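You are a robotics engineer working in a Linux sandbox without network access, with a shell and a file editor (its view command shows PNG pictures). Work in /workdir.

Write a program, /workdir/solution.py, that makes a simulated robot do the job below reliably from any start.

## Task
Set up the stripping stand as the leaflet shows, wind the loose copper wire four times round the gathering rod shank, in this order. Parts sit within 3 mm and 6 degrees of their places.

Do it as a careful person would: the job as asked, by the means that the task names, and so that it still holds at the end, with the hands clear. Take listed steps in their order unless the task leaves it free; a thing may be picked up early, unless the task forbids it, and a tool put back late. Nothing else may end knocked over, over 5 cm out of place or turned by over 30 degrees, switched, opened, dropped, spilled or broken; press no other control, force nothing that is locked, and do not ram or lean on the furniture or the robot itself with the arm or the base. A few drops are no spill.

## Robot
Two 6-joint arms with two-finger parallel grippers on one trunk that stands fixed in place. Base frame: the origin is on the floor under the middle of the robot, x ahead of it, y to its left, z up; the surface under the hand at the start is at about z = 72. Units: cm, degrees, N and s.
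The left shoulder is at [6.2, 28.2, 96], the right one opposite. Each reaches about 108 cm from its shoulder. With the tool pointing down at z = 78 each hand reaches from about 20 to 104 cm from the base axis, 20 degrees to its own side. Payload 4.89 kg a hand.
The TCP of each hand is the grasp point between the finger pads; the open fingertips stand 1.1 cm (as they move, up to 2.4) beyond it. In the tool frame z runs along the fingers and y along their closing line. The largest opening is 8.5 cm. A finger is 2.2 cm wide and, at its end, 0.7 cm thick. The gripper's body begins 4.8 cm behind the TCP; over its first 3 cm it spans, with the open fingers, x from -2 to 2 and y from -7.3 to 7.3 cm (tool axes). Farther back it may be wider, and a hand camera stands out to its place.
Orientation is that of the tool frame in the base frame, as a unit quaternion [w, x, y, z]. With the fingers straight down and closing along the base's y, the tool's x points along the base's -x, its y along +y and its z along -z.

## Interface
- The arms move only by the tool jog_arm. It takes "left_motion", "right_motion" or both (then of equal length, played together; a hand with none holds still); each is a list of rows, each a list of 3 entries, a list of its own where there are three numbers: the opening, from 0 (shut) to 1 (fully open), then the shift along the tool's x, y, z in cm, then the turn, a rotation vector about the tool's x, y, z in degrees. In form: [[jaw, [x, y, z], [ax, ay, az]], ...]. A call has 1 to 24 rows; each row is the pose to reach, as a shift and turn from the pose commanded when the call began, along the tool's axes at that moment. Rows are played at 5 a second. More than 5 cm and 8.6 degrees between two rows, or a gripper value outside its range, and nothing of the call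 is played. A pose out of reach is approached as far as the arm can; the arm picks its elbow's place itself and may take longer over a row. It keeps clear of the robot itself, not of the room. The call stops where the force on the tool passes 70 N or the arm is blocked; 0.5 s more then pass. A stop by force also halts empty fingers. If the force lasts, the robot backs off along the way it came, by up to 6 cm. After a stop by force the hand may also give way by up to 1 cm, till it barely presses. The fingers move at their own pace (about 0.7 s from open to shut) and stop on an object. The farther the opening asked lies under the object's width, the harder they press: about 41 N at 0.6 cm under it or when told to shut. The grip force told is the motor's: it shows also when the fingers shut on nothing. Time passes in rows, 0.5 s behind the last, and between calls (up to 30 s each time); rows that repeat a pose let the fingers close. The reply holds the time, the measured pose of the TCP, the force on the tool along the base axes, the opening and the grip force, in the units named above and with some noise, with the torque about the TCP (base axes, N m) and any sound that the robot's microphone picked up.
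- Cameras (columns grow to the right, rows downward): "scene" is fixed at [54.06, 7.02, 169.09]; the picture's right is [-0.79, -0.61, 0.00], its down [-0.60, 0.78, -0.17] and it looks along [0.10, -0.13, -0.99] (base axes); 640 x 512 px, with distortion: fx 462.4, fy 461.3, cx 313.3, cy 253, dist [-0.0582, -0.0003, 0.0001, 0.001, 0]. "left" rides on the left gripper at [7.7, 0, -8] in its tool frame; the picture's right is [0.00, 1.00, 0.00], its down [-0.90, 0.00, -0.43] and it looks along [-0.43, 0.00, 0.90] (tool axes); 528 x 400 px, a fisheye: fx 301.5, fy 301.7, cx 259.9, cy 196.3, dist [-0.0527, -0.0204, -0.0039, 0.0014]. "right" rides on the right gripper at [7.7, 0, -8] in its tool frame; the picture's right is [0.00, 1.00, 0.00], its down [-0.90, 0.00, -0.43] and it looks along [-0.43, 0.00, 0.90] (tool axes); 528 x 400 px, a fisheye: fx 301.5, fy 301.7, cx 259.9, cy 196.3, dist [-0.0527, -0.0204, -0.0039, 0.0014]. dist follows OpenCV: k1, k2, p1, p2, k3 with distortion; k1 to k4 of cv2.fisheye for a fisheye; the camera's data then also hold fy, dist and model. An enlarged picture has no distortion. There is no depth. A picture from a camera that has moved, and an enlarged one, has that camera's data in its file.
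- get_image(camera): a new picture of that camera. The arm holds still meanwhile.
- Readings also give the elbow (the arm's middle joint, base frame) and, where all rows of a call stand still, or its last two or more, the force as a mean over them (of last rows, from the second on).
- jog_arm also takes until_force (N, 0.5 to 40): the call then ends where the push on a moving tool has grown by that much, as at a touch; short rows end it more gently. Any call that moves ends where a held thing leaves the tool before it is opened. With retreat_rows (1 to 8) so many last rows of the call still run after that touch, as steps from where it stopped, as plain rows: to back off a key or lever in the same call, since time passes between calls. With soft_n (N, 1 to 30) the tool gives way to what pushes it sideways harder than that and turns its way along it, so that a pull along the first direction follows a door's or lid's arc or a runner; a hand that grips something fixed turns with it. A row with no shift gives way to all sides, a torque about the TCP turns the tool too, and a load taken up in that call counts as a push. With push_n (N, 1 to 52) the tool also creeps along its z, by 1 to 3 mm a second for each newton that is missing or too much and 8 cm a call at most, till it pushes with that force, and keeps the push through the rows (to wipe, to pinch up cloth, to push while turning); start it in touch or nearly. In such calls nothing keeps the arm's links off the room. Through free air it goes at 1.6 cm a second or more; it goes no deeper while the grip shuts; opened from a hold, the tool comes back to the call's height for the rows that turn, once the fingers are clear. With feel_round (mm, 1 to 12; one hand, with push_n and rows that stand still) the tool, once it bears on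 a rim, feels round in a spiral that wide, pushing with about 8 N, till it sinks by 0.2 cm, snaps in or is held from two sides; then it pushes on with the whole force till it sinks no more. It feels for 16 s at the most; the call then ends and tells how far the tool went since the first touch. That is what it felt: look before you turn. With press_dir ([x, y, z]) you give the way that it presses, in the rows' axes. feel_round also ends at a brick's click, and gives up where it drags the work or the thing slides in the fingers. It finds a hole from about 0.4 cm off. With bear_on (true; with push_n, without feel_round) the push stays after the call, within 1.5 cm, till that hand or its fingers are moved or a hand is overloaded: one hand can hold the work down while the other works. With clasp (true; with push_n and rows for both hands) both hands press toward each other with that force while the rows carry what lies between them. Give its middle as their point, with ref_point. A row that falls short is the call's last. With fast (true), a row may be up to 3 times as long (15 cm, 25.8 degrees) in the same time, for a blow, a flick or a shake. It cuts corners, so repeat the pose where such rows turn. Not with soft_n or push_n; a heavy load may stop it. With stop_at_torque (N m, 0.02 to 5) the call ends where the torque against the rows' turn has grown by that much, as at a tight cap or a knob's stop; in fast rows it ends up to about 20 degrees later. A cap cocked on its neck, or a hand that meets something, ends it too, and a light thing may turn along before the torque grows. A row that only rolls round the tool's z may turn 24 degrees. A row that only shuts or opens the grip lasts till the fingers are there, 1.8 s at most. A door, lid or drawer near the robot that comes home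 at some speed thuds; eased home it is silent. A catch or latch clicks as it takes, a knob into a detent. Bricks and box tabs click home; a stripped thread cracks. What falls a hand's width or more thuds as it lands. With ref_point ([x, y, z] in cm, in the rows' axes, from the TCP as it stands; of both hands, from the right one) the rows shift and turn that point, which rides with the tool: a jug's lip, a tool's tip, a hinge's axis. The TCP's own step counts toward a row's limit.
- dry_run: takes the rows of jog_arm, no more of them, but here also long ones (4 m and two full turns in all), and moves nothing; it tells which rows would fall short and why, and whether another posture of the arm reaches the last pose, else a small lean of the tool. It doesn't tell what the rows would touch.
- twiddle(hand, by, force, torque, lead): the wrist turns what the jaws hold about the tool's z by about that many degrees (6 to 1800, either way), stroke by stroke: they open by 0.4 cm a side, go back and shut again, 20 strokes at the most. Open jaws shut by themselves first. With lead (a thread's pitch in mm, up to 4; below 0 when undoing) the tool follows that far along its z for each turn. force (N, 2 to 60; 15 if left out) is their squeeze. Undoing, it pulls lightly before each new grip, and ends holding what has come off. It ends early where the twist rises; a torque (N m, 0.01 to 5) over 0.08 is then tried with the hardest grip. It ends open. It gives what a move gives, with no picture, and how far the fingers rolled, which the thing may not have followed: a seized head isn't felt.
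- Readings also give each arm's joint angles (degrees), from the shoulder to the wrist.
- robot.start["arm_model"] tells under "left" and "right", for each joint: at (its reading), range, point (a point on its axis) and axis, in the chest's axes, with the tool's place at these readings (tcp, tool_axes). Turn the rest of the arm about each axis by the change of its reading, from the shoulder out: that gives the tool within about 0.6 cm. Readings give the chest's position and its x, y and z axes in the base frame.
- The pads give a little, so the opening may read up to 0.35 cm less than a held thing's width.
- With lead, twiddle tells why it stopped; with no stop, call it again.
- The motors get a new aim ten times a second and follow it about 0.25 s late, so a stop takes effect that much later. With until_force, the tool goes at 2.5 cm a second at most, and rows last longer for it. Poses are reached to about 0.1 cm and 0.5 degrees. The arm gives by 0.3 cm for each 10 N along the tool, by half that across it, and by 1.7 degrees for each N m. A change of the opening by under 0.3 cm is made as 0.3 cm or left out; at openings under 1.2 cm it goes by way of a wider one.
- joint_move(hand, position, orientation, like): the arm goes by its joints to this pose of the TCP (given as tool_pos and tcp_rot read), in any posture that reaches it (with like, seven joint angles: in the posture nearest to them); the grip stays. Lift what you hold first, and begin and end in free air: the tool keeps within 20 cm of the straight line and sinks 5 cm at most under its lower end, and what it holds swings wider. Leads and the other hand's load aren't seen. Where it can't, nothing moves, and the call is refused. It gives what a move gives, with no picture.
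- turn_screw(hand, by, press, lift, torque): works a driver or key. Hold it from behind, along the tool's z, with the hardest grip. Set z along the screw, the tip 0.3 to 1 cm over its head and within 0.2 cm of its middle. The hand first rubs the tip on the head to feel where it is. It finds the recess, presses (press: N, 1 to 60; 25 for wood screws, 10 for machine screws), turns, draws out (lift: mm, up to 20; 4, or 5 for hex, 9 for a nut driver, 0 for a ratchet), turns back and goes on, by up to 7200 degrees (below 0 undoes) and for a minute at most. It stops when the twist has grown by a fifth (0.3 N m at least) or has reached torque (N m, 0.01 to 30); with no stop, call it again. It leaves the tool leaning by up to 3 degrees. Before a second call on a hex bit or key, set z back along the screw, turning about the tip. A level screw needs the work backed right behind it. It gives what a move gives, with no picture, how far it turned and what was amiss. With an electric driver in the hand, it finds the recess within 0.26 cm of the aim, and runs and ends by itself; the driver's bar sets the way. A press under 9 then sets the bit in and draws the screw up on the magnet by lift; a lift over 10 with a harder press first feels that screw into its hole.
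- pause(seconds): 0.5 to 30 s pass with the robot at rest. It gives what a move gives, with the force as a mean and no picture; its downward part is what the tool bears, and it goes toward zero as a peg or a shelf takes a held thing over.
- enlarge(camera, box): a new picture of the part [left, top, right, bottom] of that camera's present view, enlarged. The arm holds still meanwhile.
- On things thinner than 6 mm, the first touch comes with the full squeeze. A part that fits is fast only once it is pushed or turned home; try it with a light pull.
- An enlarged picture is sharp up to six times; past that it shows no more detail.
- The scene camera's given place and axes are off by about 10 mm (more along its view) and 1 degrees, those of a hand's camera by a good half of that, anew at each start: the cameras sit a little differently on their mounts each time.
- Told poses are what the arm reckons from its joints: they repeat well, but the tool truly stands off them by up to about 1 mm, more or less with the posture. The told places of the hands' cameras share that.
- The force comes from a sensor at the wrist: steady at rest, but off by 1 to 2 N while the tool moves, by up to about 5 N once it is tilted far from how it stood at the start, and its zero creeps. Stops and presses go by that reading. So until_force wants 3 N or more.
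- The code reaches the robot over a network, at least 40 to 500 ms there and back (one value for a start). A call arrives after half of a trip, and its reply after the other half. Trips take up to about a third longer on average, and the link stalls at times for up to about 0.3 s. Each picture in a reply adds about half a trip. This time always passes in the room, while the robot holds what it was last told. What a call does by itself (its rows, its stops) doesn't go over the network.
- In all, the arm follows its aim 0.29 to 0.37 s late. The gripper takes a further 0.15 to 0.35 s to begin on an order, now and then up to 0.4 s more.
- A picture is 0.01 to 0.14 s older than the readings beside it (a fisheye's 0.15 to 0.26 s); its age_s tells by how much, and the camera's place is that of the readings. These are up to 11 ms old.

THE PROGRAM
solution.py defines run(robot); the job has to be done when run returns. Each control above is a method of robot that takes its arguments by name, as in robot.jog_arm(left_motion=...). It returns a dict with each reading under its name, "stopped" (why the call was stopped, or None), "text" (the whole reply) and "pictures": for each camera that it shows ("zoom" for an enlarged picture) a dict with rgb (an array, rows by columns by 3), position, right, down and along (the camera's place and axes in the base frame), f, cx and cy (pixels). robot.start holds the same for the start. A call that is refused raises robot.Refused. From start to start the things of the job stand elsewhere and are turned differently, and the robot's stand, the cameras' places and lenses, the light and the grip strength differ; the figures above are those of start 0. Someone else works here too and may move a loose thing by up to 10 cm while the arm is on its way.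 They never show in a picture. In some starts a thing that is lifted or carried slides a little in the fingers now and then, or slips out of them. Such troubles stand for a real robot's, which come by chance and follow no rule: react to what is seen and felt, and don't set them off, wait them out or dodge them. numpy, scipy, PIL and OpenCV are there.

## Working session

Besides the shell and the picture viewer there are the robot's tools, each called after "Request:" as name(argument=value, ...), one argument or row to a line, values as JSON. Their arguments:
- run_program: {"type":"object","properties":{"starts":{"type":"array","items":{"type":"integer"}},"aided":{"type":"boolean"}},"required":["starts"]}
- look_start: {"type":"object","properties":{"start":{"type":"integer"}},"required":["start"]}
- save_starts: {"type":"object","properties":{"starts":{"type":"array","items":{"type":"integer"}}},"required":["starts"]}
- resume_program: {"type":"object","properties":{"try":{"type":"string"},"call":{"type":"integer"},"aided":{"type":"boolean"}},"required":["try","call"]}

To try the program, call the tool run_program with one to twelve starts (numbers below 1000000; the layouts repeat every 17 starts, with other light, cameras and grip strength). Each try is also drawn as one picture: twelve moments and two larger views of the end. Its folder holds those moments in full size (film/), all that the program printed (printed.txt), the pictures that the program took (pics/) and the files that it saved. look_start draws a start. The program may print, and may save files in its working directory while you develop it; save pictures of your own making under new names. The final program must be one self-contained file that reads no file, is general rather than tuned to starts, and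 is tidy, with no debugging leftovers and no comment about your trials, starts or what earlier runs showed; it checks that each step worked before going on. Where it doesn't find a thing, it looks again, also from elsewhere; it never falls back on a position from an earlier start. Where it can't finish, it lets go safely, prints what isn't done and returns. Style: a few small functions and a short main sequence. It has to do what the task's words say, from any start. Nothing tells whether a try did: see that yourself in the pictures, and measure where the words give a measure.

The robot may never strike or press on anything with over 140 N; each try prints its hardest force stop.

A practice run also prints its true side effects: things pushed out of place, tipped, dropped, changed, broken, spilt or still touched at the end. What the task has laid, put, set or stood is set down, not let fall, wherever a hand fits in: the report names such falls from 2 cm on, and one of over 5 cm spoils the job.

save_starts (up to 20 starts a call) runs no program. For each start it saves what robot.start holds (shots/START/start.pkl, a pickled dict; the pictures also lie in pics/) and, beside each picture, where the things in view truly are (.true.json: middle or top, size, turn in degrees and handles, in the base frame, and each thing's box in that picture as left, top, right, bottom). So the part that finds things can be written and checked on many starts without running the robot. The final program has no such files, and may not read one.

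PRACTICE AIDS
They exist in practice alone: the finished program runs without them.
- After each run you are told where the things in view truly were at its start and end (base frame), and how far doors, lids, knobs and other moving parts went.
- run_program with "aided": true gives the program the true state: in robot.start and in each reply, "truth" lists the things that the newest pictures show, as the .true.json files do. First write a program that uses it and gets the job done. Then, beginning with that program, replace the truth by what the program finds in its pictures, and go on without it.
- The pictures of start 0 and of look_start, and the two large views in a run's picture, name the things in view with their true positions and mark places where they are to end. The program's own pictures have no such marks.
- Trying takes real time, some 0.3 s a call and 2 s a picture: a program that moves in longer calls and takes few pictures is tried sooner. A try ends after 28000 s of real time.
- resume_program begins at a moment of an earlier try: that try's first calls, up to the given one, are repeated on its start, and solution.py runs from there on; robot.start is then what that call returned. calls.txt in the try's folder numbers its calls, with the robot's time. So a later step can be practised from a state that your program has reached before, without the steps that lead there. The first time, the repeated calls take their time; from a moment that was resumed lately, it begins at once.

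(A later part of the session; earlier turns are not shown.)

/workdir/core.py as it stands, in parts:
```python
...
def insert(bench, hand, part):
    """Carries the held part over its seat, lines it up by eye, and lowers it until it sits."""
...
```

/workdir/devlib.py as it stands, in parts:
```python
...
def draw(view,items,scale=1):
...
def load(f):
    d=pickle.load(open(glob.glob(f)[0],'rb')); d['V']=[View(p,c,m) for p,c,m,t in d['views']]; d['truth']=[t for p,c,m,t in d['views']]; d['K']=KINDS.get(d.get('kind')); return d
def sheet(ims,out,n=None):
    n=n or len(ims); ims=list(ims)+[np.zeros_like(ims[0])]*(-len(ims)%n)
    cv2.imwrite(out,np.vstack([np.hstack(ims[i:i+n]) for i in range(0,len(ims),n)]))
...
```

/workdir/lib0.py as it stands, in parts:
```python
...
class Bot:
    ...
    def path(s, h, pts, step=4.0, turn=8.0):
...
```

Request:
run_program(
  starts=[126,127,128,129,130,131,132,133,134,135,136,137],
)

```text
start 126: the program ran to its end; ended at 821 s after 284 calls; force stops 0; side effects: none; picture: runs/056_start126/film.png
truly, at the start (base frame, cm): stand fork middle [90.2, -19.3, 77.2], turned -125.0 degrees; stand fork middle [87.4, -23.4, 77.2], turned -125.0 degrees; gathering rod middle [94.4, 17.6, 80.5], turned -108.0 degrees; scorched armature middle [72.9, 25.2, 73.8], turned -119.0 degrees; loose copper wire middle [71.6, 26.7, 73.4]; gathering rod shank top [94.4, 17.6, 80.5], turned 180.0 degrees; slotted block middle [88.8, -21.4, 73.1], turned -125.0 degrees
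truly, at the end (base frame, cm): stand fork middle [82.3, -5.8, 77.0], turned -90.0 degrees; stand fork middle [82.3, 5.8, 77.0], turned -90.0 degrees; gathering rod middle [73.9, 1.0, 80.6], turned -121.0 degrees; scorched armature middle [82.3, 0.4, 79.6], turned -90.0 degrees; loose copper wire middle [79.2, 0.7, 80.8]; gathering rod shank top [73.9, 1.0, 80.6], turned 3.0 degrees
[145|382] * seen 0.06,-0.02 0.10,-0.03 0.00,0.01 0.01,-0.02
[145|382] * trace21 len 14.75 sweep -21..-264 tip [-0.5  5.2 -4.5]
[152|415] * drawn start -260 loose 8.0 -> [-260.4   16.5] [-0.2, -2.3, -1.7]
[194|587] * seen 0.06,0.07 0.04,-0.10 0.27,0.29 -0.05,-0.24
[224|661] * seen 0.01,-0.08 0.03,0.04 0.26,0.30 -0.05,-0.07
[253|729] * seen 0.06,-0.09 0.04,0.01 0.12,0.02 -0.05,-0.07
[273|783] * trace30 len 7.0 sweep -1556..-1581 tip [-5.2 -4.1  7.1]
The stand is set up and the wire is wound.
[284|820] end real 1103s pictures 90

start 127: the program ran to its end; ended at 663 s after 231 calls; force stops 0; side effects: none; picture: runs/056_start127/film.png
truly, at the start (base frame, cm): stand fork middle [75.3, -26.9, 77.2], turned -65.0 degrees; stand fork middle [77.4, -31.4, 77.2], turned -65.0 degrees; gathering rod middle [82.4, 14.1, 80.5], turned -86.0 degrees; scorched armature middle [70.7, 11.6, 73.8], turned -75.0 degrees; loose copper wire middle [68.6, 11.7, 73.4]; gathering rod shank top [82.4, 14.1, 80.5], turned -88.0 degrees; slotted block middle [76.3, -29.1, 73.1], turned -65.0 degrees; rod block middle [82.4, 14.1, 73.4], turned -86.0 degrees
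truly, at the end (base frame, cm): stand fork middle [77.3, -4.2, 77.0], turned -90.0 degrees; stand fork middle [77.3, -15.8, 77.0], turned -90.0 degrees; gathering rod middle [68.9, -9.0, 80.6], turned -93.0 degrees; scorched armature middle [77.2, -9.5, 79.6], turned -91.0 degrees; loose copper wire middle [74.6, -9.1, 80.6]; gathering rod shank top [68.9, -9.0, 80.6], turned 8.0 degrees; slotted block middle [76.3, -29.1, 73.1], turned -65.0 degrees
[142|361] * seen 0.05,0.00 0.12,0.02 0.02,0.01 0.02,0.06
[142|361] * trace21 len 18.0 sweep -20..-280 tip [ 1.2  7.  -3.1]
[147|386] * drawn start -277 loose 11.1 -> [-276.6   16.4] [0.9, -0.8, 0.3]
[190|556] * seen 0.12,0.15 0.05,-0.15 0.32,0.07 -0.13,-0.30
[220|625] * seen 0.05,0.02 0.06,0.06 0.13,0.05 -0.10,-0.01
[220|625] * trace29 len 4.25 sweep -1568..-1555 tip [-1.5 -3.3  5.8]
The stand is set up and the wire is wound.
[231|663] end real 1004s pictures 73

start 128: the program ran to its end; ended at 806 s after 257 calls; force stops 0; side effects: none; picture: runs/056_start128/film.png
truly, at the start (base frame, cm): stand fork middle [79.1, -27.7, 77.2], turned -121.0 degrees; stand fork middle [76.5, -31.9, 77.2], turned -121.0 degrees; gathering rod middle [87.9, 21.2, 80.5], turned -105.0 degrees; scorched armature middle [75.3, 10.4, 73.8], turned -158.0 degrees; loose copper wire middle [75.2, 12.4, 73.4]; gathering rod shank top [87.9, 21.2, 80.5], turned -99.0 degrees; rod block middle [87.9, 21.2, 73.4], turned -105.0 degrees; slotted block middle [77.8, -29.8, 73.1], turned -121.0 degrees
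truly, at the end (base frame, cm): stand fork middle [82.3, -10.9, 77.0], turned -90.0 degrees; stand fork middle [82.3, 0.9, 77.0], turned -90.0 degrees; gathering rod middle [73.8, -4.0, 80.5], turned -92.0 degrees; scorched armature middle [82.3, -4.5, 79.6], turned -90.0 degrees; loose copper wire middle [79.3, -4.2, 80.8]; gathering rod shank top [73.8, -4.0, 80.5], turned 12.0 degrees
[147|418] * seen 0.02,0.03 -0.03,0.02 0.03,0.05 0.06,0.01
[147|418] * trace21 len 15.5 sweep -22..-267 tip [-0.3  5.5 -4.4]
[153|448] * drawn start -263 loose 8.6 -> [-263.3   16.4] [0.3, -1.5, -0.1]
[196|629] * seen -0.03,0.00 0.00,-0.16 0.22,-0.05 0.09,-0.31
[226|707] * seen -0.00,0.05 -0.02,0.00 -0.01,0.02 -0.02,-0.00
[246|767] * trace29 len 6.5 sweep -1570..-1555 tip [-2.4 -5.2  6.8]
The stand is set up and the wire is wound.
[257|806] end real 1133s pictures 81

start 129: the program ran to its end; ended at 805 s after 301 calls; force stops 0; side effects: none; picture: runs/056_start129/film.png
truly, at the start (base frame, cm): stand fork middle [75.4, -25.8, 77.2], turned -126.0 degrees; stand fork middle [72.4, -29.8, 77.2], turned -126.0 degrees; gathering rod middle [78.2, 12.6, 80.5], turned -81.0 degrees; scorched armature middle [61.4, 16.4, 73.8], turned 170.0 degrees; loose copper wire middle [62.4, 18.1, 73.4]; gathering rod shank top [78.2, 12.6, 80.5], turned 0.0 degrees; rod block middle [78.2, 12.6, 73.4], turned -81.0 degrees; slotted block middle [73.9, -27.8, 73.1], turned -126.0 degrees; leaflet middle [96.3, 8.6, 85.3], turned -93.0 degrees
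truly, at the end (base frame, cm): stand fork middle [72.3, -10.8, 77.0], turned -90.0 degrees; stand fork middle [72.3, 0.8, 77.0], turned -90.0 degrees; gathering rod middle [63.9, -4.1, 80.6], turned -73.0 degrees; scorched armature middle [72.3, -4.5, 79.6], turned -90.0 degrees; loose copper wire middle [69.7, -3.9, 80.5]; gathering rod shank top [63.9, -4.1, 80.6], turned -28.0 degrees; slotted block middle [73.9, -27.8, 73.1], turned -126.0 degrees
[153|377] * seen 0.12,-0.09 0.09,-0.08 0.02,-0.05 0.11,0.04
[153|377] * trace24 len 18.0 sweep -20..-280 tip [ 1.3  7.1 -2.8]
[159|404] * drawn start -278 loose 11.1 -> [-277.5   16.2] [0.5, -1.8, 0.2]
[202|571] * seen 0.08,0.10 0.04,-0.18 0.30,0.08 -0.17,-0.32
[232|639] * seen 0.05,-0.04 0.04,-0.04 0.31,0.05 -0.05,-0.02
[261|703] * seen 0.05,-0.07 0.05,-0.03 0.28,0.03 -0.08,-0.01
[290|767] * seen 0.03,-0.09 0.06,0.04 0.10,-0.02 -0.03,-0.01
[290|767] * trace34 len 4.5 sweep -1541..-1542 tip [-0.8 -4.1  5.6]
The stand is set up and the wire is wound.
[301|805] end real 1134s pictures 97

start 130: the program ran to its end; ended at 1794 s after 661 calls; force stops 0; side effects: none; picture: runs/056_start130/film.png
truly, at the start (base frame, cm): stand fork middle [75.4, -22.7, 77.2], turned -101.0 degrees; stand fork middle [74.5, -27.6, 77.2], turned -101.0 degrees; gathering rod middle [95.1, 20.4, 80.5], turned -88.0 degrees; scorched armature middle [74.5, 11.9, 73.8], turned 48.0 degrees; loose copper wire middle [72.4, 10.3, 73.6]; gathering rod shank top [95.1, 20.4, 80.5], turned -88.0 degrees; slotted block middle [75.0, -25.2, 73.1], turned -101.0 degrees; rod block middle [95.1, 20.4, 73.4], turned -88.0 degrees
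truly, at the end (base frame, cm): stand fork middle [87.3, 0.8, 77.0], turned -90.0 degrees; stand fork middle [87.3, -10.9, 77.0], turned -90.0 degrees; gathering rod middle [79.0, -4.1, 80.6], turned 166.0 degrees; scorched armature middle [87.2, -4.6, 79.6], turned -90.0 degrees; loose copper wire middle [83.9, -3.7, 80.2]; gathering rod shank top [79.0, -4.1, 80.6], turned -31.0 degrees; slotted block middle [74.7, -25.3, 73.1], turned -108.0 degrees
[147|403] * seen 0.13,-0.03 0.09,-0.03 -0.02,0.04 0.01,0.07
[172|478] * trace21 len 18.0 sweep 22..52 tip [ 8.8 11.5 -1.3]
[181|514] * drawn start 54 loose 11.0 -> [200.   13.4] [1.6, -0.4, -0.3]
[221|659] * seen 0.12,0.13 0.10,-0.12 0.37,-0.11 -0.13,-0.28
[252|738] * seen 0.10,-0.04 0.05,0.04 0.31,-0.21 -0.02,-0.06
[282|813] * seen 0.09,0.03 0.11,0.02 0.19,-0.13 -0.16,-0.14
[313|892] * seen 0.09,-0.02 0.10,0.04 0.31,-0.17 -0.06,-0.02
[343|968] * seen 0.09,-0.02 0.10,-0.09 0.06,-0.13 -0.16,-0.26
[374|1046] * seen 0.12,-0.06 0.10,0.01 0.27,-0.17 -0.01,0.05
[404|1121] * seen 0.09,-0.00 0.08,-0.06 0.11,-0.13 -0.07,-0.06
[404|1121] * trace34 len 1.75 sweep 1503..1498 tip [1.1 1.8 5.3]
[410|1144] * drawn start 1508 loose -0.3 -> [1507.7    4.1] [-0.6, 0.4, 0.1]
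[437|1214] * seen 0.01,0.11 0.06,-0.10 0.28,-0.18 -0.31,-0.29
[468|1293] * seen 0.08,-0.04 0.12,0.02 0.29,-0.14 -0.15,-0.09
[498|1367] * seen 0.07,-0.01 0.10,0.00 0.36,-0.00 -0.15,-0.14
[529|1446] * seen 0.03,-0.01 0.11,0.02 0.30,-0.13 -0.14,-0.08
[559|1521] * seen 0.09,-0.01 0.06,-0.01 0.37,-0.05 -0.11,-0.16
[589|1596] * seen -0.04,-0.02 0.05,-0.03 0.12,-0.09 -0.26,-0.16
[620|1675] * seen 0.13,-0.03 0.13,0.02 0.35,-0.16 -0.03,-0.03
[650|1752] * seen 0.10,-0.02 0.10,-0.01 0.18,-0.10 -0.13,-0.11
[650|1752] * trace42 len 2.5 sweep 1504..1529 tip [0.1 3.  5.2]
The stand is set up and the wire is wound.
[661|1794] end real 1802s pictures 197

start 131: the program ran to its end; ended at 791 s after 290 calls; force stops 0; side effects: none; picture: runs/056_start131/film.png
truly, at the start (base frame, cm): stand fork middle [62.1, -16.3, 77.2], turned -83.0 degrees; stand fork middle [62.7, -21.3, 77.2], turned -83.0 degrees; gathering rod middle [83.0, 23.7, 80.5], turned -79.0 degrees; scorched armature middle [72.3, 26.0, 73.8], turned -88.0 degrees; loose copper wire middle [70.3, 26.6, 73.4]; gathering rod shank top [83.0, 23.7, 80.5], turned -86.0 degrees; slotted block middle [62.4, -18.8, 73.1], turned -83.0 degrees
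truly, at the end (base frame, cm): stand fork middle [77.3, 5.8, 77.0], turned -90.0 degrees; stand fork middle [77.3, -5.9, 77.0], turned -90.0 degrees; gathering rod middle [68.8, 1.0, 80.6], turned -71.0 degrees; scorched armature middle [77.3, 0.5, 79.6], turned -90.0 degrees; loose copper wire middle [74.6, 1.0, 80.6]; gathering rod shank top [68.8, 1.0, 80.6], turned -45.0 degrees; slotted block middle [62.4, -18.8, 73.1], turned -83.0 degrees
[144|366] * seen 0.13,-0.08 0.08,0.01 0.05,-0.01 -0.01,0.06
[144|366] * trace21 len 18.0 sweep -20..-279 tip [ 1.1  7.  -2.7]
[150|395] * drawn start -276 loose 11.2 -> [-276.5   16.4] [0.3, -2.4, -0.5]
[192|560] * seen 0.12,0.12 0.02,-0.13 0.38,0.10 -0.16,-0.31
[221|627] * seen 0.05,-0.00 0.05,-0.02 0.31,0.25 -0.08,-0.04
[250|690] * seen 0.08,-0.09 0.04,-0.03 0.35,0.15 -0.09,-0.04
[279|753] * seen 0.10,-0.03 0.06,-0.03 0.05,0.00 -0.09,-0.05
[279|753] * trace31 len 4.5 sweep -1537..-1551 tip [-1.5 -4.   5.5]
The stand is set up and the wire is wound.
[290|791] end real 1095s pictures 91

start 132: the program ran to its end; ended at 932 s after 283 calls; force stops 0; side effects: none; picture: runs/056_start132/film.png
truly, at the start (base frame, cm): stand fork middle [61.7, -25.0, 77.2], turned -104.0 degrees; stand fork middle [60.5, -29.9, 77.2], turned -104.0 degrees; gathering rod middle [85.3, 9.8, 80.5], turned -81.0 degrees; scorched armature middle [67.7, 21.2, 73.8], turned -77.0 degrees; loose copper wire middle [65.7, 21.4, 73.4]; gathering rod shank top [85.3, 9.8, 80.5], turned -86.0 degrees; slotted block middle [61.1, -27.5, 73.1], turned -104.0 degrees
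truly, at the end (base frame, cm): stand fork middle [72.3, 0.8, 77.0], turned -90.0 degrees; stand fork middle [72.3, -10.8, 77.0], turned -90.0 degrees; gathering rod middle [63.8, -4.0, 80.6], turned -95.0 degrees; scorched armature middle [72.3, -4.5, 79.6], turned -90.0 degrees; loose copper wire middle [69.2, -4.3, 80.9]; gathering rod shank top [63.8, -4.0, 80.6], turned 7.0 degrees; slotted block middle [61.1, -27.5, 73.1], turned -105.0 degrees
[144|437] * seen 0.09,0.03 0.04,0.03 0.01,0.01 -0.06,-0.09
[144|437] * trace21 len 15.0 sweep -22..-264 tip [-0.6  5.2 -5. ]
[150|469] * drawn start -259 loose 8.2 -> [-258.7   16.6] [1.3, -0.9, 0.4]
[193|662] * seen 0.08,0.11 0.01,-0.16 0.26,0.27 -0.07,-0.31
[223|747] * seen 0.05,-0.02 0.02,0.02 0.23,0.27 -0.02,0.05
[252|827] * seen 0.02,-0.07 0.04,0.03 -0.01,0.03 -0.02,0.04
[272|890] * trace30 len 8.0 sweep -1535..-1552 tip [-2.8 -6.9  7.3]
The stand is set up and the wire is wound.
[283|932] end real 1195s pictures 90

start 133: the program ran to its end; ended at 798 s after 262 calls; force stops 0; side effects: none; picture: runs/056_start133/film.png
truly, at the start (base frame, cm): stand fork middle [74.7, -28.2, 77.2], turned -63.0 degrees; stand fork middle [77.0, -32.6, 77.2], turned -63.0 degrees; gathering rod middle [90.8, 8.7, 80.5], turned -129.0 degrees; scorched armature middle [64.5, 12.1, 73.8], turned -115.0 degrees; loose copper wire middle [63.1, 13.5, 73.4]; gathering rod shank top [90.8, 8.7, 80.5], turned -135.0 degrees; slotted block middle [75.9, -30.4, 73.1], turned -63.0 degrees; rod block middle [90.8, 8.7, 73.4], turned -129.0 degrees
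truly, at the end (base frame, cm): stand fork middle [77.3, 0.8, 77.0], turned -90.0 degrees; stand fork middle [77.3, -10.8, 77.0], turned -90.0 degrees; gathering rod middle [68.9, -4.1, 80.6], turned -137.0 degrees; scorched armature middle [77.3, -4.5, 79.6], turned -90.0 degrees; loose copper wire middle [74.7, -4.1, 80.7]; gathering rod shank top [68.9, -4.1, 80.6], turned -12.0 degrees; slotted block middle [75.9, -30.4, 73.1], turned -63.0 degrees
[144|404] * seen 0.06,0.00 0.07,0.01 0.03,0.02 0.05,-0.08
[144|404] * trace21 len 18.25 sweep -20..-279 tip [ 1.1  6.8 -3. ]
[149|431] * drawn start -276 loose 11.2 -> [-276.3   16.3] [0.5, -1.3, 0.3]
[192|609] * seen 0.07,0.12 0.07,-0.13 0.26,0.02 -0.11,-0.31
[222|685] * seen 0.04,-0.06 0.05,0.06 0.20,-0.02 -0.01,-0.01
[251|757] * seen 0.05,-0.03 0.06,0.06 0.15,-0.06 -0.03,0.01
[251|757] * trace30 len 4.25 sweep -1530..-1559 tip [-2.1 -3.7  5.3]
The stand is set up and the wire is wound.
[262|798] end real 1086s pictures 82

start 134: the program ran to its end; ended at 850 s after 319 calls; force stops 0; side effects: none; picture: runs/056_start134/film.png
truly, at the start (base frame, cm): stand fork middle [76.1, -17.4, 77.2], turned -117.0 degrees; stand fork middle [73.8, -21.8, 77.2], turned -117.0 degrees; gathering rod middle [84.0, 23.2, 80.5], turned -95.0 degrees; scorched armature middle [75.8, 21.8, 73.8], turned -85.0 degrees; loose copper wire middle [73.9, 22.3, 73.4]; gathering rod shank top [84.0, 23.2, 80.5], turned 180.0 degrees; slotted block middle [75.0, -19.6, 73.1], turned -117.0 degrees; rod block middle [84.0, 23.2, 73.4], turned -95.0 degrees
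truly, at the end (base frame, cm): stand fork middle [77.3, 5.8, 77.0], turned -90.0 degrees; stand fork middle [77.3, -5.8, 77.0], turned -90.0 degrees; gathering rod middle [68.9, 1.0, 80.6], turned -103.0 degrees; scorched armature middle [77.3, 0.5, 79.6], turned -90.0 degrees; loose copper wire middle [74.7, 1.0, 80.6]; gathering rod shank top [68.9, 1.0, 80.6], turned -2.0 degrees
[144|365] * seen 0.07,-0.03 0.10,0.02 0.25,-0.06 0.07,-0.01
[173|427] * seen 0.07,-0.00 0.11,0.02 0.05,0.03 0.05,0.01
[173|427] * trace22 len 18.0 sweep -22..-279 tip [ 1.   6.7 -2.8]
[179|457] * drawn start -276 loose 11.1 -> [-276.    16.3] [-1.2, -2.2, 0.3]
[221|620] * seen 0.08,0.12 0.08,-0.13 0.22,0.33 -0.11,-0.29
[250|687] * seen 0.05,0.01 0.07,0.04 0.37,0.06 -0.01,-0.04
[279|750] * seen 0.05,0.00 0.07,0.06 0.32,0.15 -0.01,-0.04
[308|812] * seen 0.05,0.01 0.10,0.06 0.11,-0.09 -0.01,-0.03
[308|812] * trace32 len 4.0 sweep -1543..-1558 tip [-1.9 -3.5  5.3]
The stand is set up and the wire is wound.
[319|850] end real 1130s pictures 100

start 135: the program ran to its end; ended at 750 s after 238 calls; force stops 0; side effects: none; picture: runs/056_start135/film.png
truly, at the start (base frame, cm): stand fork middle [69.5, -21.4, 77.2], turned -106.0 degrees; stand fork middle [68.2, -26.3, 77.2], turned -106.0 degrees; gathering rod middle [87.2, 13.0, 80.5], turned -82.0 degrees; scorched armature middle [76.6, 19.2, 73.8], turned -87.0 degrees; loose copper wire middle [74.6, 19.8, 73.4]; gathering rod shank top [87.2, 13.0, 80.5], turned -86.0 degrees; slotted block middle [68.8, -23.8, 73.1], turned -106.0 degrees; rod block middle [87.2, 13.0, 73.4], turned -82.0 degrees
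truly, at the end (base frame, cm): stand fork middle [82.3, 0.8, 77.0], turned -90.0 degrees; stand fork middle [82.3, -10.9, 77.0], turned -90.0 degrees; gathering rod middle [73.9, -4.0, 80.6], turned -70.0 degrees; scorched armature middle [82.2, -4.5, 79.6], turned -90.0 degrees; loose copper wire middle [79.6, -4.1, 80.6]; gathering rod shank top [73.9, -4.0, 80.6], turned 9.0 degrees; slotted block middle [69.0, -24.0, 73.1], turned -112.0 degrees
[149|420] * seen 0.11,-0.02 0.11,-0.02 0.01,0.02 -0.10,0.04
[149|420] * trace23 len 18.0 sweep -22..-279 tip [ 1.1  6.9 -2.9]
[154|447] * drawn start -276 loose 11.3 -> [-275.5   16.3] [-0.2, -1.8, -0.1]
[197|629] * seen 0.08,0.12 0.07,-0.13 0.25,0.07 -0.14,-0.32
[227|708] * seen 0.08,-0.01 0.11,0.00 0.09,0.08 -0.11,-0.02
[227|708] * trace31 len 4.0 sweep -1574..-1563 tip [-2.1 -3.3  5.5]
The stand is set up and the wire is wound.
[238|750] end real 1065s pictures 77

start 136: the program ran to its end; ended at 676 s after 233 calls; force stops 0; side effects: none; picture: runs/056_start136/film.png
truly, at the start (base frame, cm): stand fork middle [70.8, -25.5, 77.2], turned -56.0 degrees; stand fork middle [73.6, -29.6, 77.2], turned -56.0 degrees; gathering rod middle [86.5, 11.1, 80.5], turned -105.0 degrees; scorched armature middle [70.3, 22.6, 73.8], turned -63.0 degrees; loose copper wire middle [68.3, 22.3, 73.4]; gathering rod shank top [86.5, 11.1, 80.5], turned 180.0 degrees; slotted block middle [72.2, -27.6, 73.1], turned -56.0 degrees; rod block middle [86.5, 11.1, 73.4], turned -105.0 degrees
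truly, at the end (base frame, cm): stand fork middle [77.3, 0.8, 77.0], turned -90.0 degrees; stand fork middle [77.3, -10.8, 77.0], turned -90.0 degrees; gathering rod middle [68.8, -4.0, 80.6], turned -116.0 degrees; scorched armature middle [77.2, -4.6, 79.6], turned -90.0 degrees; loose copper wire middle [74.6, -4.1, 80.6]; gathering rod shank top [68.8, -4.0, 80.6], turned 6.0 degrees; slotted block middle [72.2, -27.6, 73.1], turned -56.0 degrees
[144|375] * seen 0.08,-0.02 0.13,0.01 0.05,-0.05 0.04,-0.00
[144|375] * trace21 len 18.25 sweep -22..-280 tip [ 1.2  6.8 -2.9]
[149|400] * drawn start -277 loose 11.3 -> [-277.3   16.3] [-0.5, -1.0, 0.2]
[192|569] * seen 0.07,0.11 0.06,-0.13 0.27,0.17 -0.12,-0.31
[222|638] * seen 0.08,-0.11 0.07,0.03 0.03,-0.06 -0.12,-0.07
[222|638] * trace29 len 4.0 sweep -1571..-1560 tip [-2.  -3.5  5.7]
The stand is set up and the wire is wound.
[233|676] end real 983s pictures 73

start 137: the program ran to its end; ended at 734 s after 234 calls; force stops 0; side effects: none; picture: runs/056_start137/film.png
truly, at the start (base frame, cm): stand fork middle [68.5, -27.3, 77.2], turned -68.0 degrees; stand fork middle [70.4, -31.9, 77.2], turned -68.0 degrees; gathering rod middle [80.2, 9.3, 80.5], turned -95.0 degrees; scorched armature middle [62.6, 14.3, 73.8], turned -107.0 degrees; loose copper wire middle [61.0, 15.5, 73.4]; gathering rod shank top [80.2, 9.3, 80.5], turned -95.0 degrees; slotted block middle [69.4, -29.6, 73.1], turned -68.0 degrees; rod block middle [80.2, 9.3, 73.4], turned -95.0 degrees
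truly, at the end (base frame, cm): stand fork middle [72.3, -4.2, 77.0], turned -90.0 degrees; stand fork middle [72.3, -15.9, 77.0], turned -90.0 degrees; gathering rod middle [63.8, -9.0, 80.5], turned -94.0 degrees; scorched armature middle [72.2, -9.5, 79.6], turned -90.0 degrees; loose copper wire middle [69.6, -9.1, 80.5]; gathering rod shank top [63.8, -9.0, 80.5], turned 17.0 degrees; slotted block middle [69.4, -29.6, 73.1], turned -68.0 degrees
[145|406] * seen 0.11,-0.04 0.08,0.03 0.01,0.03 -0.01,-0.07
[145|406] * trace21 len 18.25 sweep -22..-280 tip [ 1.2  6.9 -2.9]
[150|433] * drawn start -278 loose 11.4 -> [-277.6   16.4] [0.3, -2.3, 0.2]
[193|615] * seen 0.10,0.09 0.05,-0.15 0.20,-0.02 -0.10,-0.31
[223|692] * seen 0.13,-0.13 0.11,0.03 -0.01,-0.01 -0.09,-0.02
[223|692] * trace29 len 4.0 sweep -1551..-1570 tip [-2.7 -3.2  5.5]
The stand is set up and the wire is wound.
[234|734] end real 1048s pictures 73
```

```bash
cd /workdir && cat tc.py tp.py && python3 tc.py 'runs/056_*'
```

```text
# tc.py runglob: two close-ups of each coil
from devlib import *
import sys
ims=[]
for f in sorted(glob.glob(sys.argv[1]+'/f*_coil.pkl')):
    d=load(f)
    for v in (d['V'][1],d['V'][-2]):
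        im=cv2.resize(draw(v,[]),(520,520),interpolation=cv2.INTER_AREA)[:,160:360].copy(); cv2.putText(im,f.split('/')[1][9:],(5,20),0,.7,(0,255,255),2); ims.append(im)
sheet(ims,'tmp/a.png',8)
# tp.py rundir call call ... : sheet of the program's pictures at those calls (or a-b ranges); 'last' = last 8
import sys,glob,re,cv2,numpy as np
d=sys.argv[1]
calls=[int(l.split()[0]) for l in open(d+'/calls.txt') if 'enlarge' in l]
pics=sorted(glob.glob(d+'/pics/*_zoom.png'),key=lambda f:int(re.findall(r'(\d+)_zoom',f)[0]))
calls=calls[-len(pics):]
want=[]
for a in sys.argv[2:]:
    if a=='last': want+=calls[-8:]
    else:
        lo,hi=map(int,(a.split('-')*2)[:2]); want+=[c for c in calls if lo<=c<=hi]
ims=[]
for c in want:
    im=cv2.resize(cv2.imread(pics[calls.index(c)]),(500,500),interpolation=cv2.INTER_AREA); cv2.putText(im,str(c),(5,20),0,.7,(0,255,255),2); ims.append(im)
n=3; ims+=[0*ims[0]]*(-len(ims)%n)
cv2.imwrite('tmp/a.png',np.vstack([np.hstack(ims[i:i+n]) for i in range(0,len(ims),n)]))
```

View /workdir/tmp/a.png

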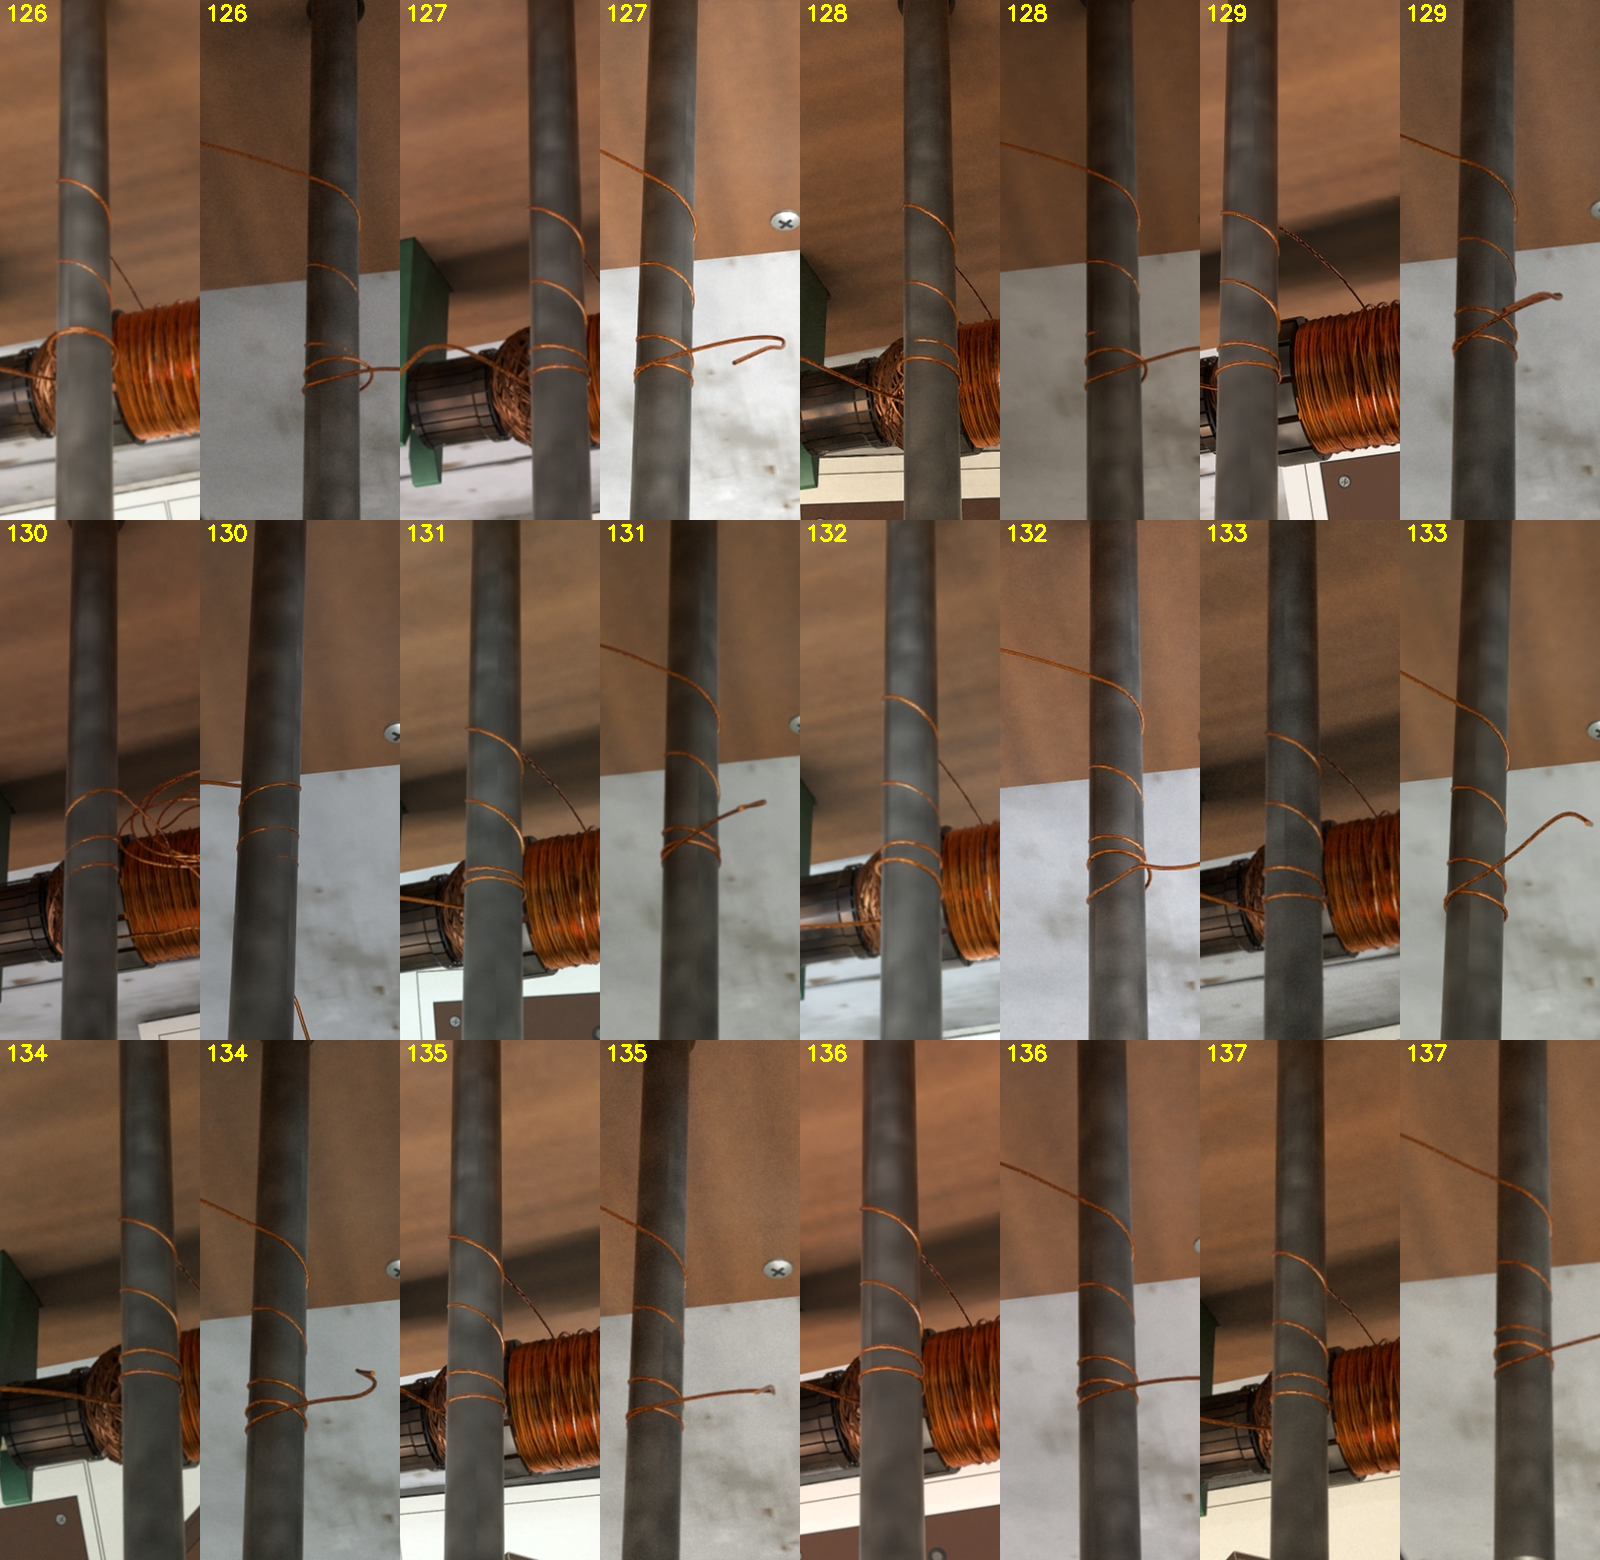

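```bash
cd /workdir && cat > tmp/t7.py <<'E'
import sys; sys.path.insert(0,'/workdir')
from devlib import *
ims=[]
for r in sys.argv[1:]:
    d=load(r+'/f*_coil.pkl')
    for v in d['V']:
        im=cv2.resize(draw(v,[]),(800,800),interpolation=cv2.INTER_CUBIC)[:,200:600].copy(); cv2.putText(im,r[-3:],(5,20),0,.7,(0,255,255),2); ims.append(im)
sheet(ims,'tmp/a.png',4)
E
python3 tmp/t7.py runs/056_start130 runs/054_start113; grep -n "held\|feel\|drawn\|pinch\|trace" runs/056_start130/log.txt | sed -n 8,45p | cut -c1-150
```

```text
31:[117|326]   feel right short 1.29 [-0.1, 0.4, -2.8] 3.27
35:[172|478] * trace21 len 18.0 sweep 22..52 tip [ 8.8 11.5 -1.3]
36:[175|500]   feel left short 0.04 [0.1, -0.4, 0.0] 2.0
37:[176|502]   pinch left 1.0 from tip, yaw -11 lean [ 0. -0.  0.]
38:[180|513]   feel left short 3.16 [1.3, -0.1, -0.3] 0.0
39:[181|514]   feel left short 2.93 [1.6, -0.4, -0.3] 0.0
40:[181|514] * drawn start 54 loose 11.0 -> [200.   13.4] [1.6, -0.4, -0.3]
41:[182|522]   feel left short 0.10 [0.0, -1.0, 0.2] 0.0
42:[183|522]   held True 120 [ -0.1 -12.7   4.8] [  6. -16.   0.] [0.0, -1.0, 0.2]
43:[185|540]   feel left short 0.07 [0.8, -1.2, -0.4] 0.0
44:[186|540]   held True 300 [ 0.  11.1  4.8] [-18.  -0.   0.] [0.8, -1.2, -0.4]
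45:[188|556]   feel left short 0.08 [0.3, -0.6, -0.2] 0.0
46:[189|556]   held True 480 [-0.  -9.4  4.8] [ 10. -11.   0.] [0.3, -0.6, -0.2]
47:[190|569]   feel left short 0.13 [0.1, -0.8, -0.6] 0.0
48:[191|569]   held True 660 [0.1 7.8 4.7] [-18.   0.   0.] [0.1, -0.8, -0.6]
49:[192|580]   feel left short 0.11 [0.4, -0.8, 0.1] 0.0
50:[193|580]   held True 840 [-0.1 -6.1  4.9] [11. -9.  0.] [0.4, -0.8, 0.1]
51:[194|589]   feel left short 0.09 [0.6, -0.3, 0.0] 0.0
52:[195|589]   held True 1020 [0.  4.5 4.8] [-18.   0.   0.] [0.6, -0.3, 0.0]
53:[196|596]   feel left short 0.06 [-0.2, -0.4, 0.1] 0.0
54:[198|605]   feel left short 0.14 [1.6, 3.3, -0.4] 0.0
55:[200|609]   feel left short 0.05 [0.1, -0.7, -0.4] 1.27
59:[226|674]   feel right short 0.05 [-0.6, 0.3, -0.1] 4.4
60:[229|680]   feel right short 0.48 [-0.5, -0.5, -1.6] 2.33
64:[256|751]   feel right short 0.02 [-1.2, 0.0, 0.5] 2.12
65:[259|756]   feel right short 0.53 [-0.4, 0.2, 0.4] 1.0
69:[287|829]   feel right short 0.06 [-0.7, 0.3, 0.0] 4.4
70:[290|834]   feel right short 0.48 [-1.3, 0.3, -2.4] 2.33
74:[317|904]   feel right short 0.07 [-0.9, 0.3, 0.3] 2.08
75:[320|910]   feel right short 0.48 [-0.8, 0.0, 0.2] 1.0
79:[348|983]   feel right short 0.11 [-0.9, 0.5, 0.2] 4.4
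80:[351|988]   feel right short 0.48 [-1.3, -0.1, -2.4] 2.33
84:[378|1059]   feel right short 0.05 [-1.6, 0.1, 0.2] 2.08
85:[381|1064]   feel right short 0.53 [-0.7, 0.0, -0.2] 1.0
87:[404|1121] * trace34 len 1.75 sweep 1503..1498 tip [1.1 1.8 5.3]
88:[406|1137]   feel right short 0.06 [-1.1, 0.3, 0.1] 1.95
89:[407|1139]   pinch right 1.0 from tip, yaw 54 lean [ 0.  0. -0.]
90:[409|1142]   feel right short 1.09 [-0.2, -0.1, -0.4] 0.0
```

View /workdir/tmp/a.png

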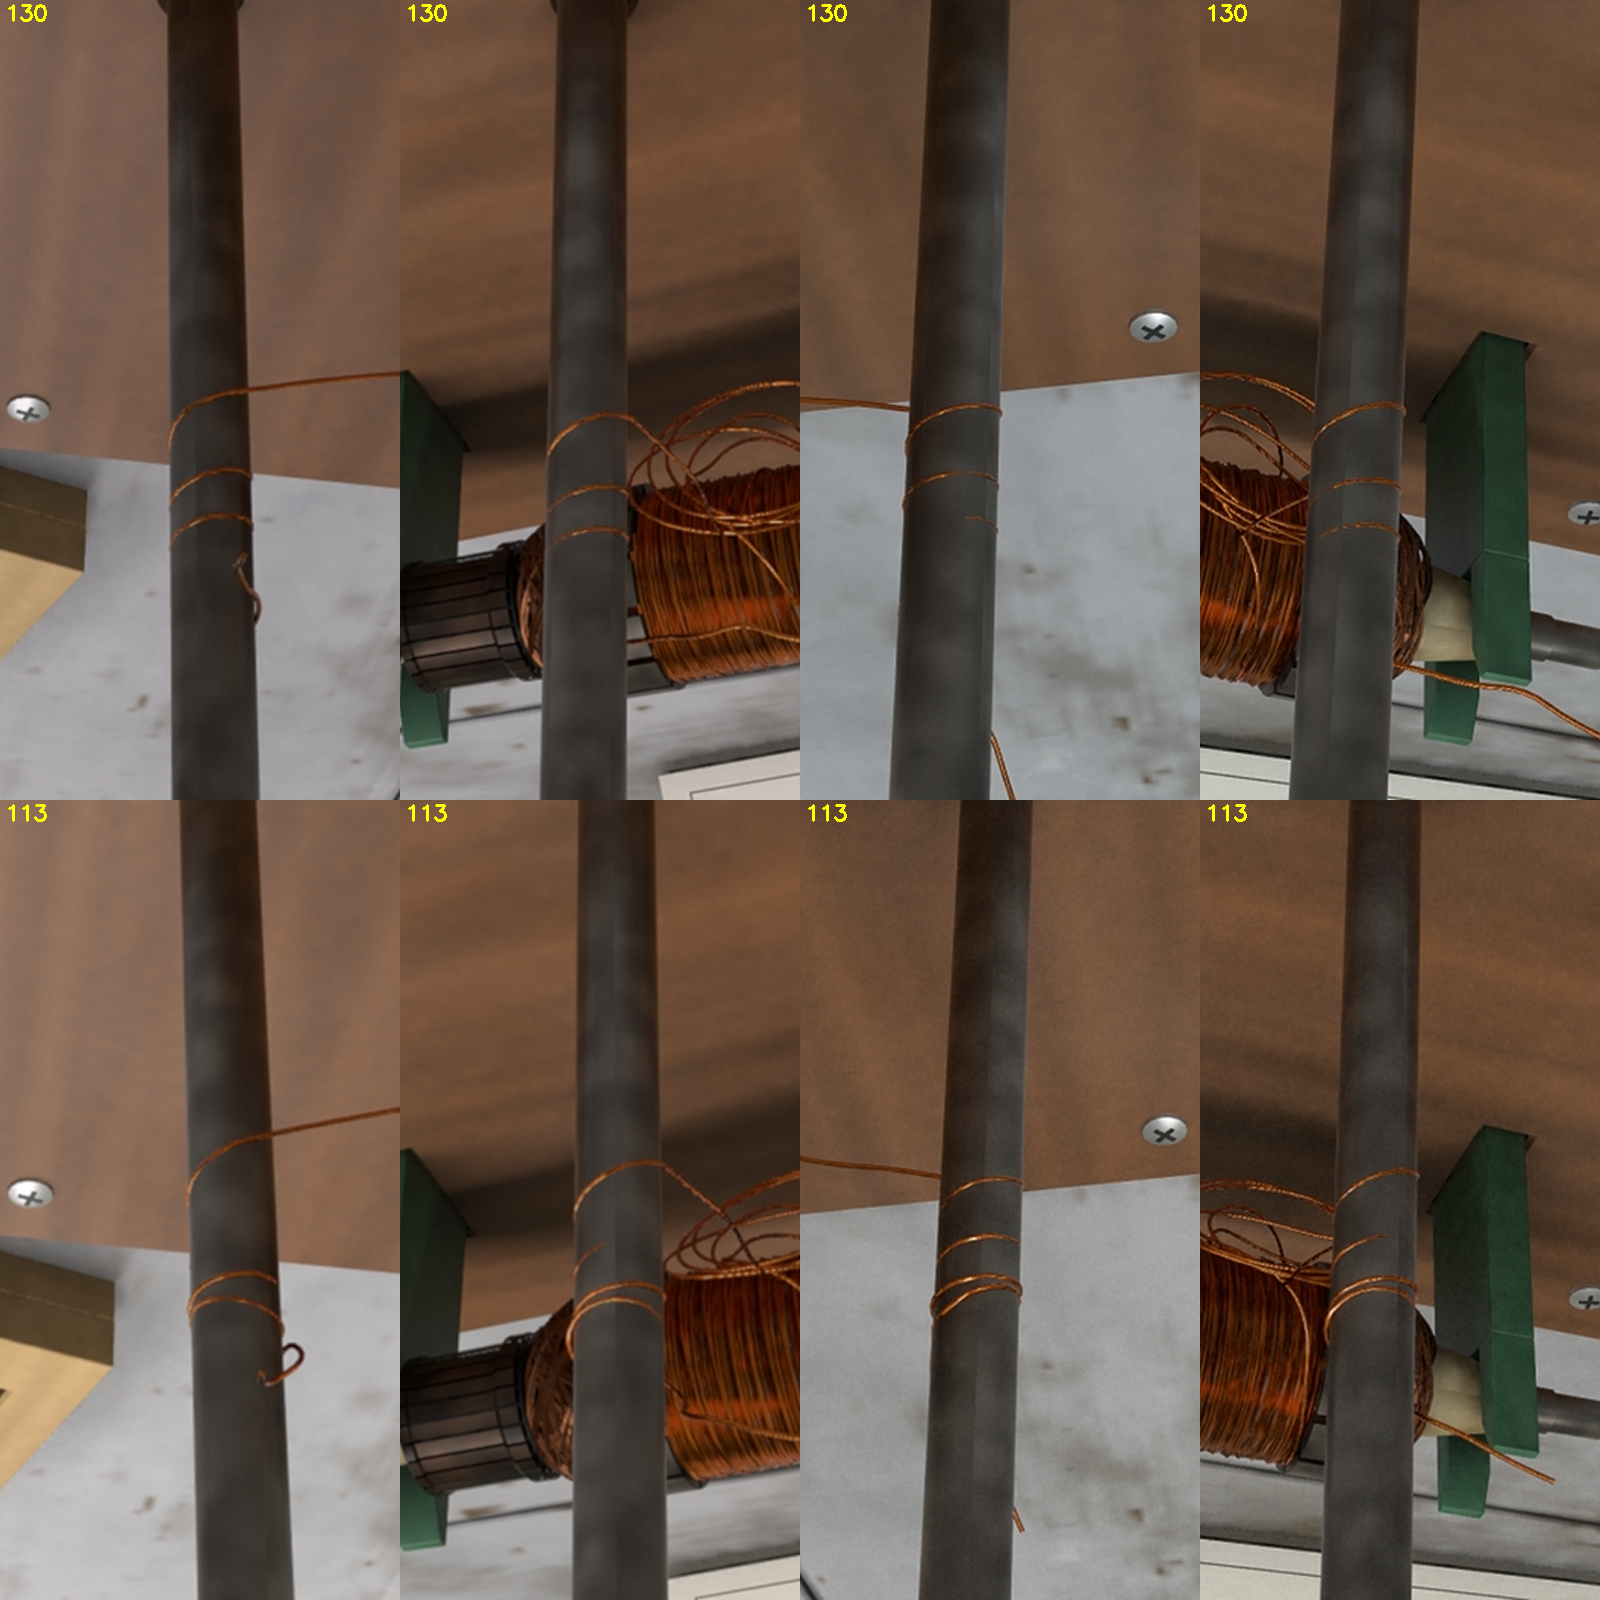

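```bash
cd /workdir; ls -d runs/*start{11,28,45,62,79,96,113,130} 2>/dev/null; cat tv.py; python3 tv.py runs/056_start130/f021_wire.pkl
```

```text
ctx6: run 036 (resume 033_57@143): long tail (pinch 6cm from tip) -> wire left with the hand; re-aimed view drove left hand into parked right hand (83N) -> keep-out in effort. 037 (033_62@146): commutator reseat works; strand taut, truing oscillates -> lift rod 1.5
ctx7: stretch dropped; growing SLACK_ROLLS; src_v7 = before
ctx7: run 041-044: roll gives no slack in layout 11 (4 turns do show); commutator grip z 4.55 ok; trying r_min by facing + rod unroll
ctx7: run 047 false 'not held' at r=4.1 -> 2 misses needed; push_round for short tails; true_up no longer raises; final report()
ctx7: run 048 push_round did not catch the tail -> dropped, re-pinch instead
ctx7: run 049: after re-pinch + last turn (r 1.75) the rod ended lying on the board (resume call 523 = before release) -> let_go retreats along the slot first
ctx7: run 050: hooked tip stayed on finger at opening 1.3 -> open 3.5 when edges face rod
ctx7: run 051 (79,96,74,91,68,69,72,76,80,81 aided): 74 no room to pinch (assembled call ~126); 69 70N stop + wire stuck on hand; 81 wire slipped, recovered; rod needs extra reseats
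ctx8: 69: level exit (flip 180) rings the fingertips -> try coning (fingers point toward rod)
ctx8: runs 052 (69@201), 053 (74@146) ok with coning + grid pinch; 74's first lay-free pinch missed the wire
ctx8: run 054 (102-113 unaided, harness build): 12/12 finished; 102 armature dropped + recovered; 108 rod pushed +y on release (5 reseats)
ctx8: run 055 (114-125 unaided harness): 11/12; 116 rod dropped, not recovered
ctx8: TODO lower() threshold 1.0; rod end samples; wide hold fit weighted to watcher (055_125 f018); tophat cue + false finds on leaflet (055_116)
runs/013_start28
runs/014_start28
runs/016_start28
runs/019_start28
runs/026_start28
runs/029_start28
runs/030_start28
runs/032_start45
runs/033_start62
runs/035_start62
runs/037_start62
runs/038_start62
runs/040_start62
runs/041_start62
runs/042_start62
runs/043_start62
runs/044_start62
runs/045_start62
runs/046_start62
runs/047_start62
runs/048_start62
runs/049_start62
runs/050_start62
runs/051_start79
runs/051_start96
runs/054_start113
runs/056_start130
from devlib import *
import sys
ims=[]
for g in sys.argv[1:]:
    for f in sorted(glob.glob(g)):
        d=load(f); ims+=[cv2.resize(draw(v,[]),(400,400),interpolation=cv2.INTER_AREA) for v in d['V']]
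sheet(ims,'tmp/a.png',4)
```

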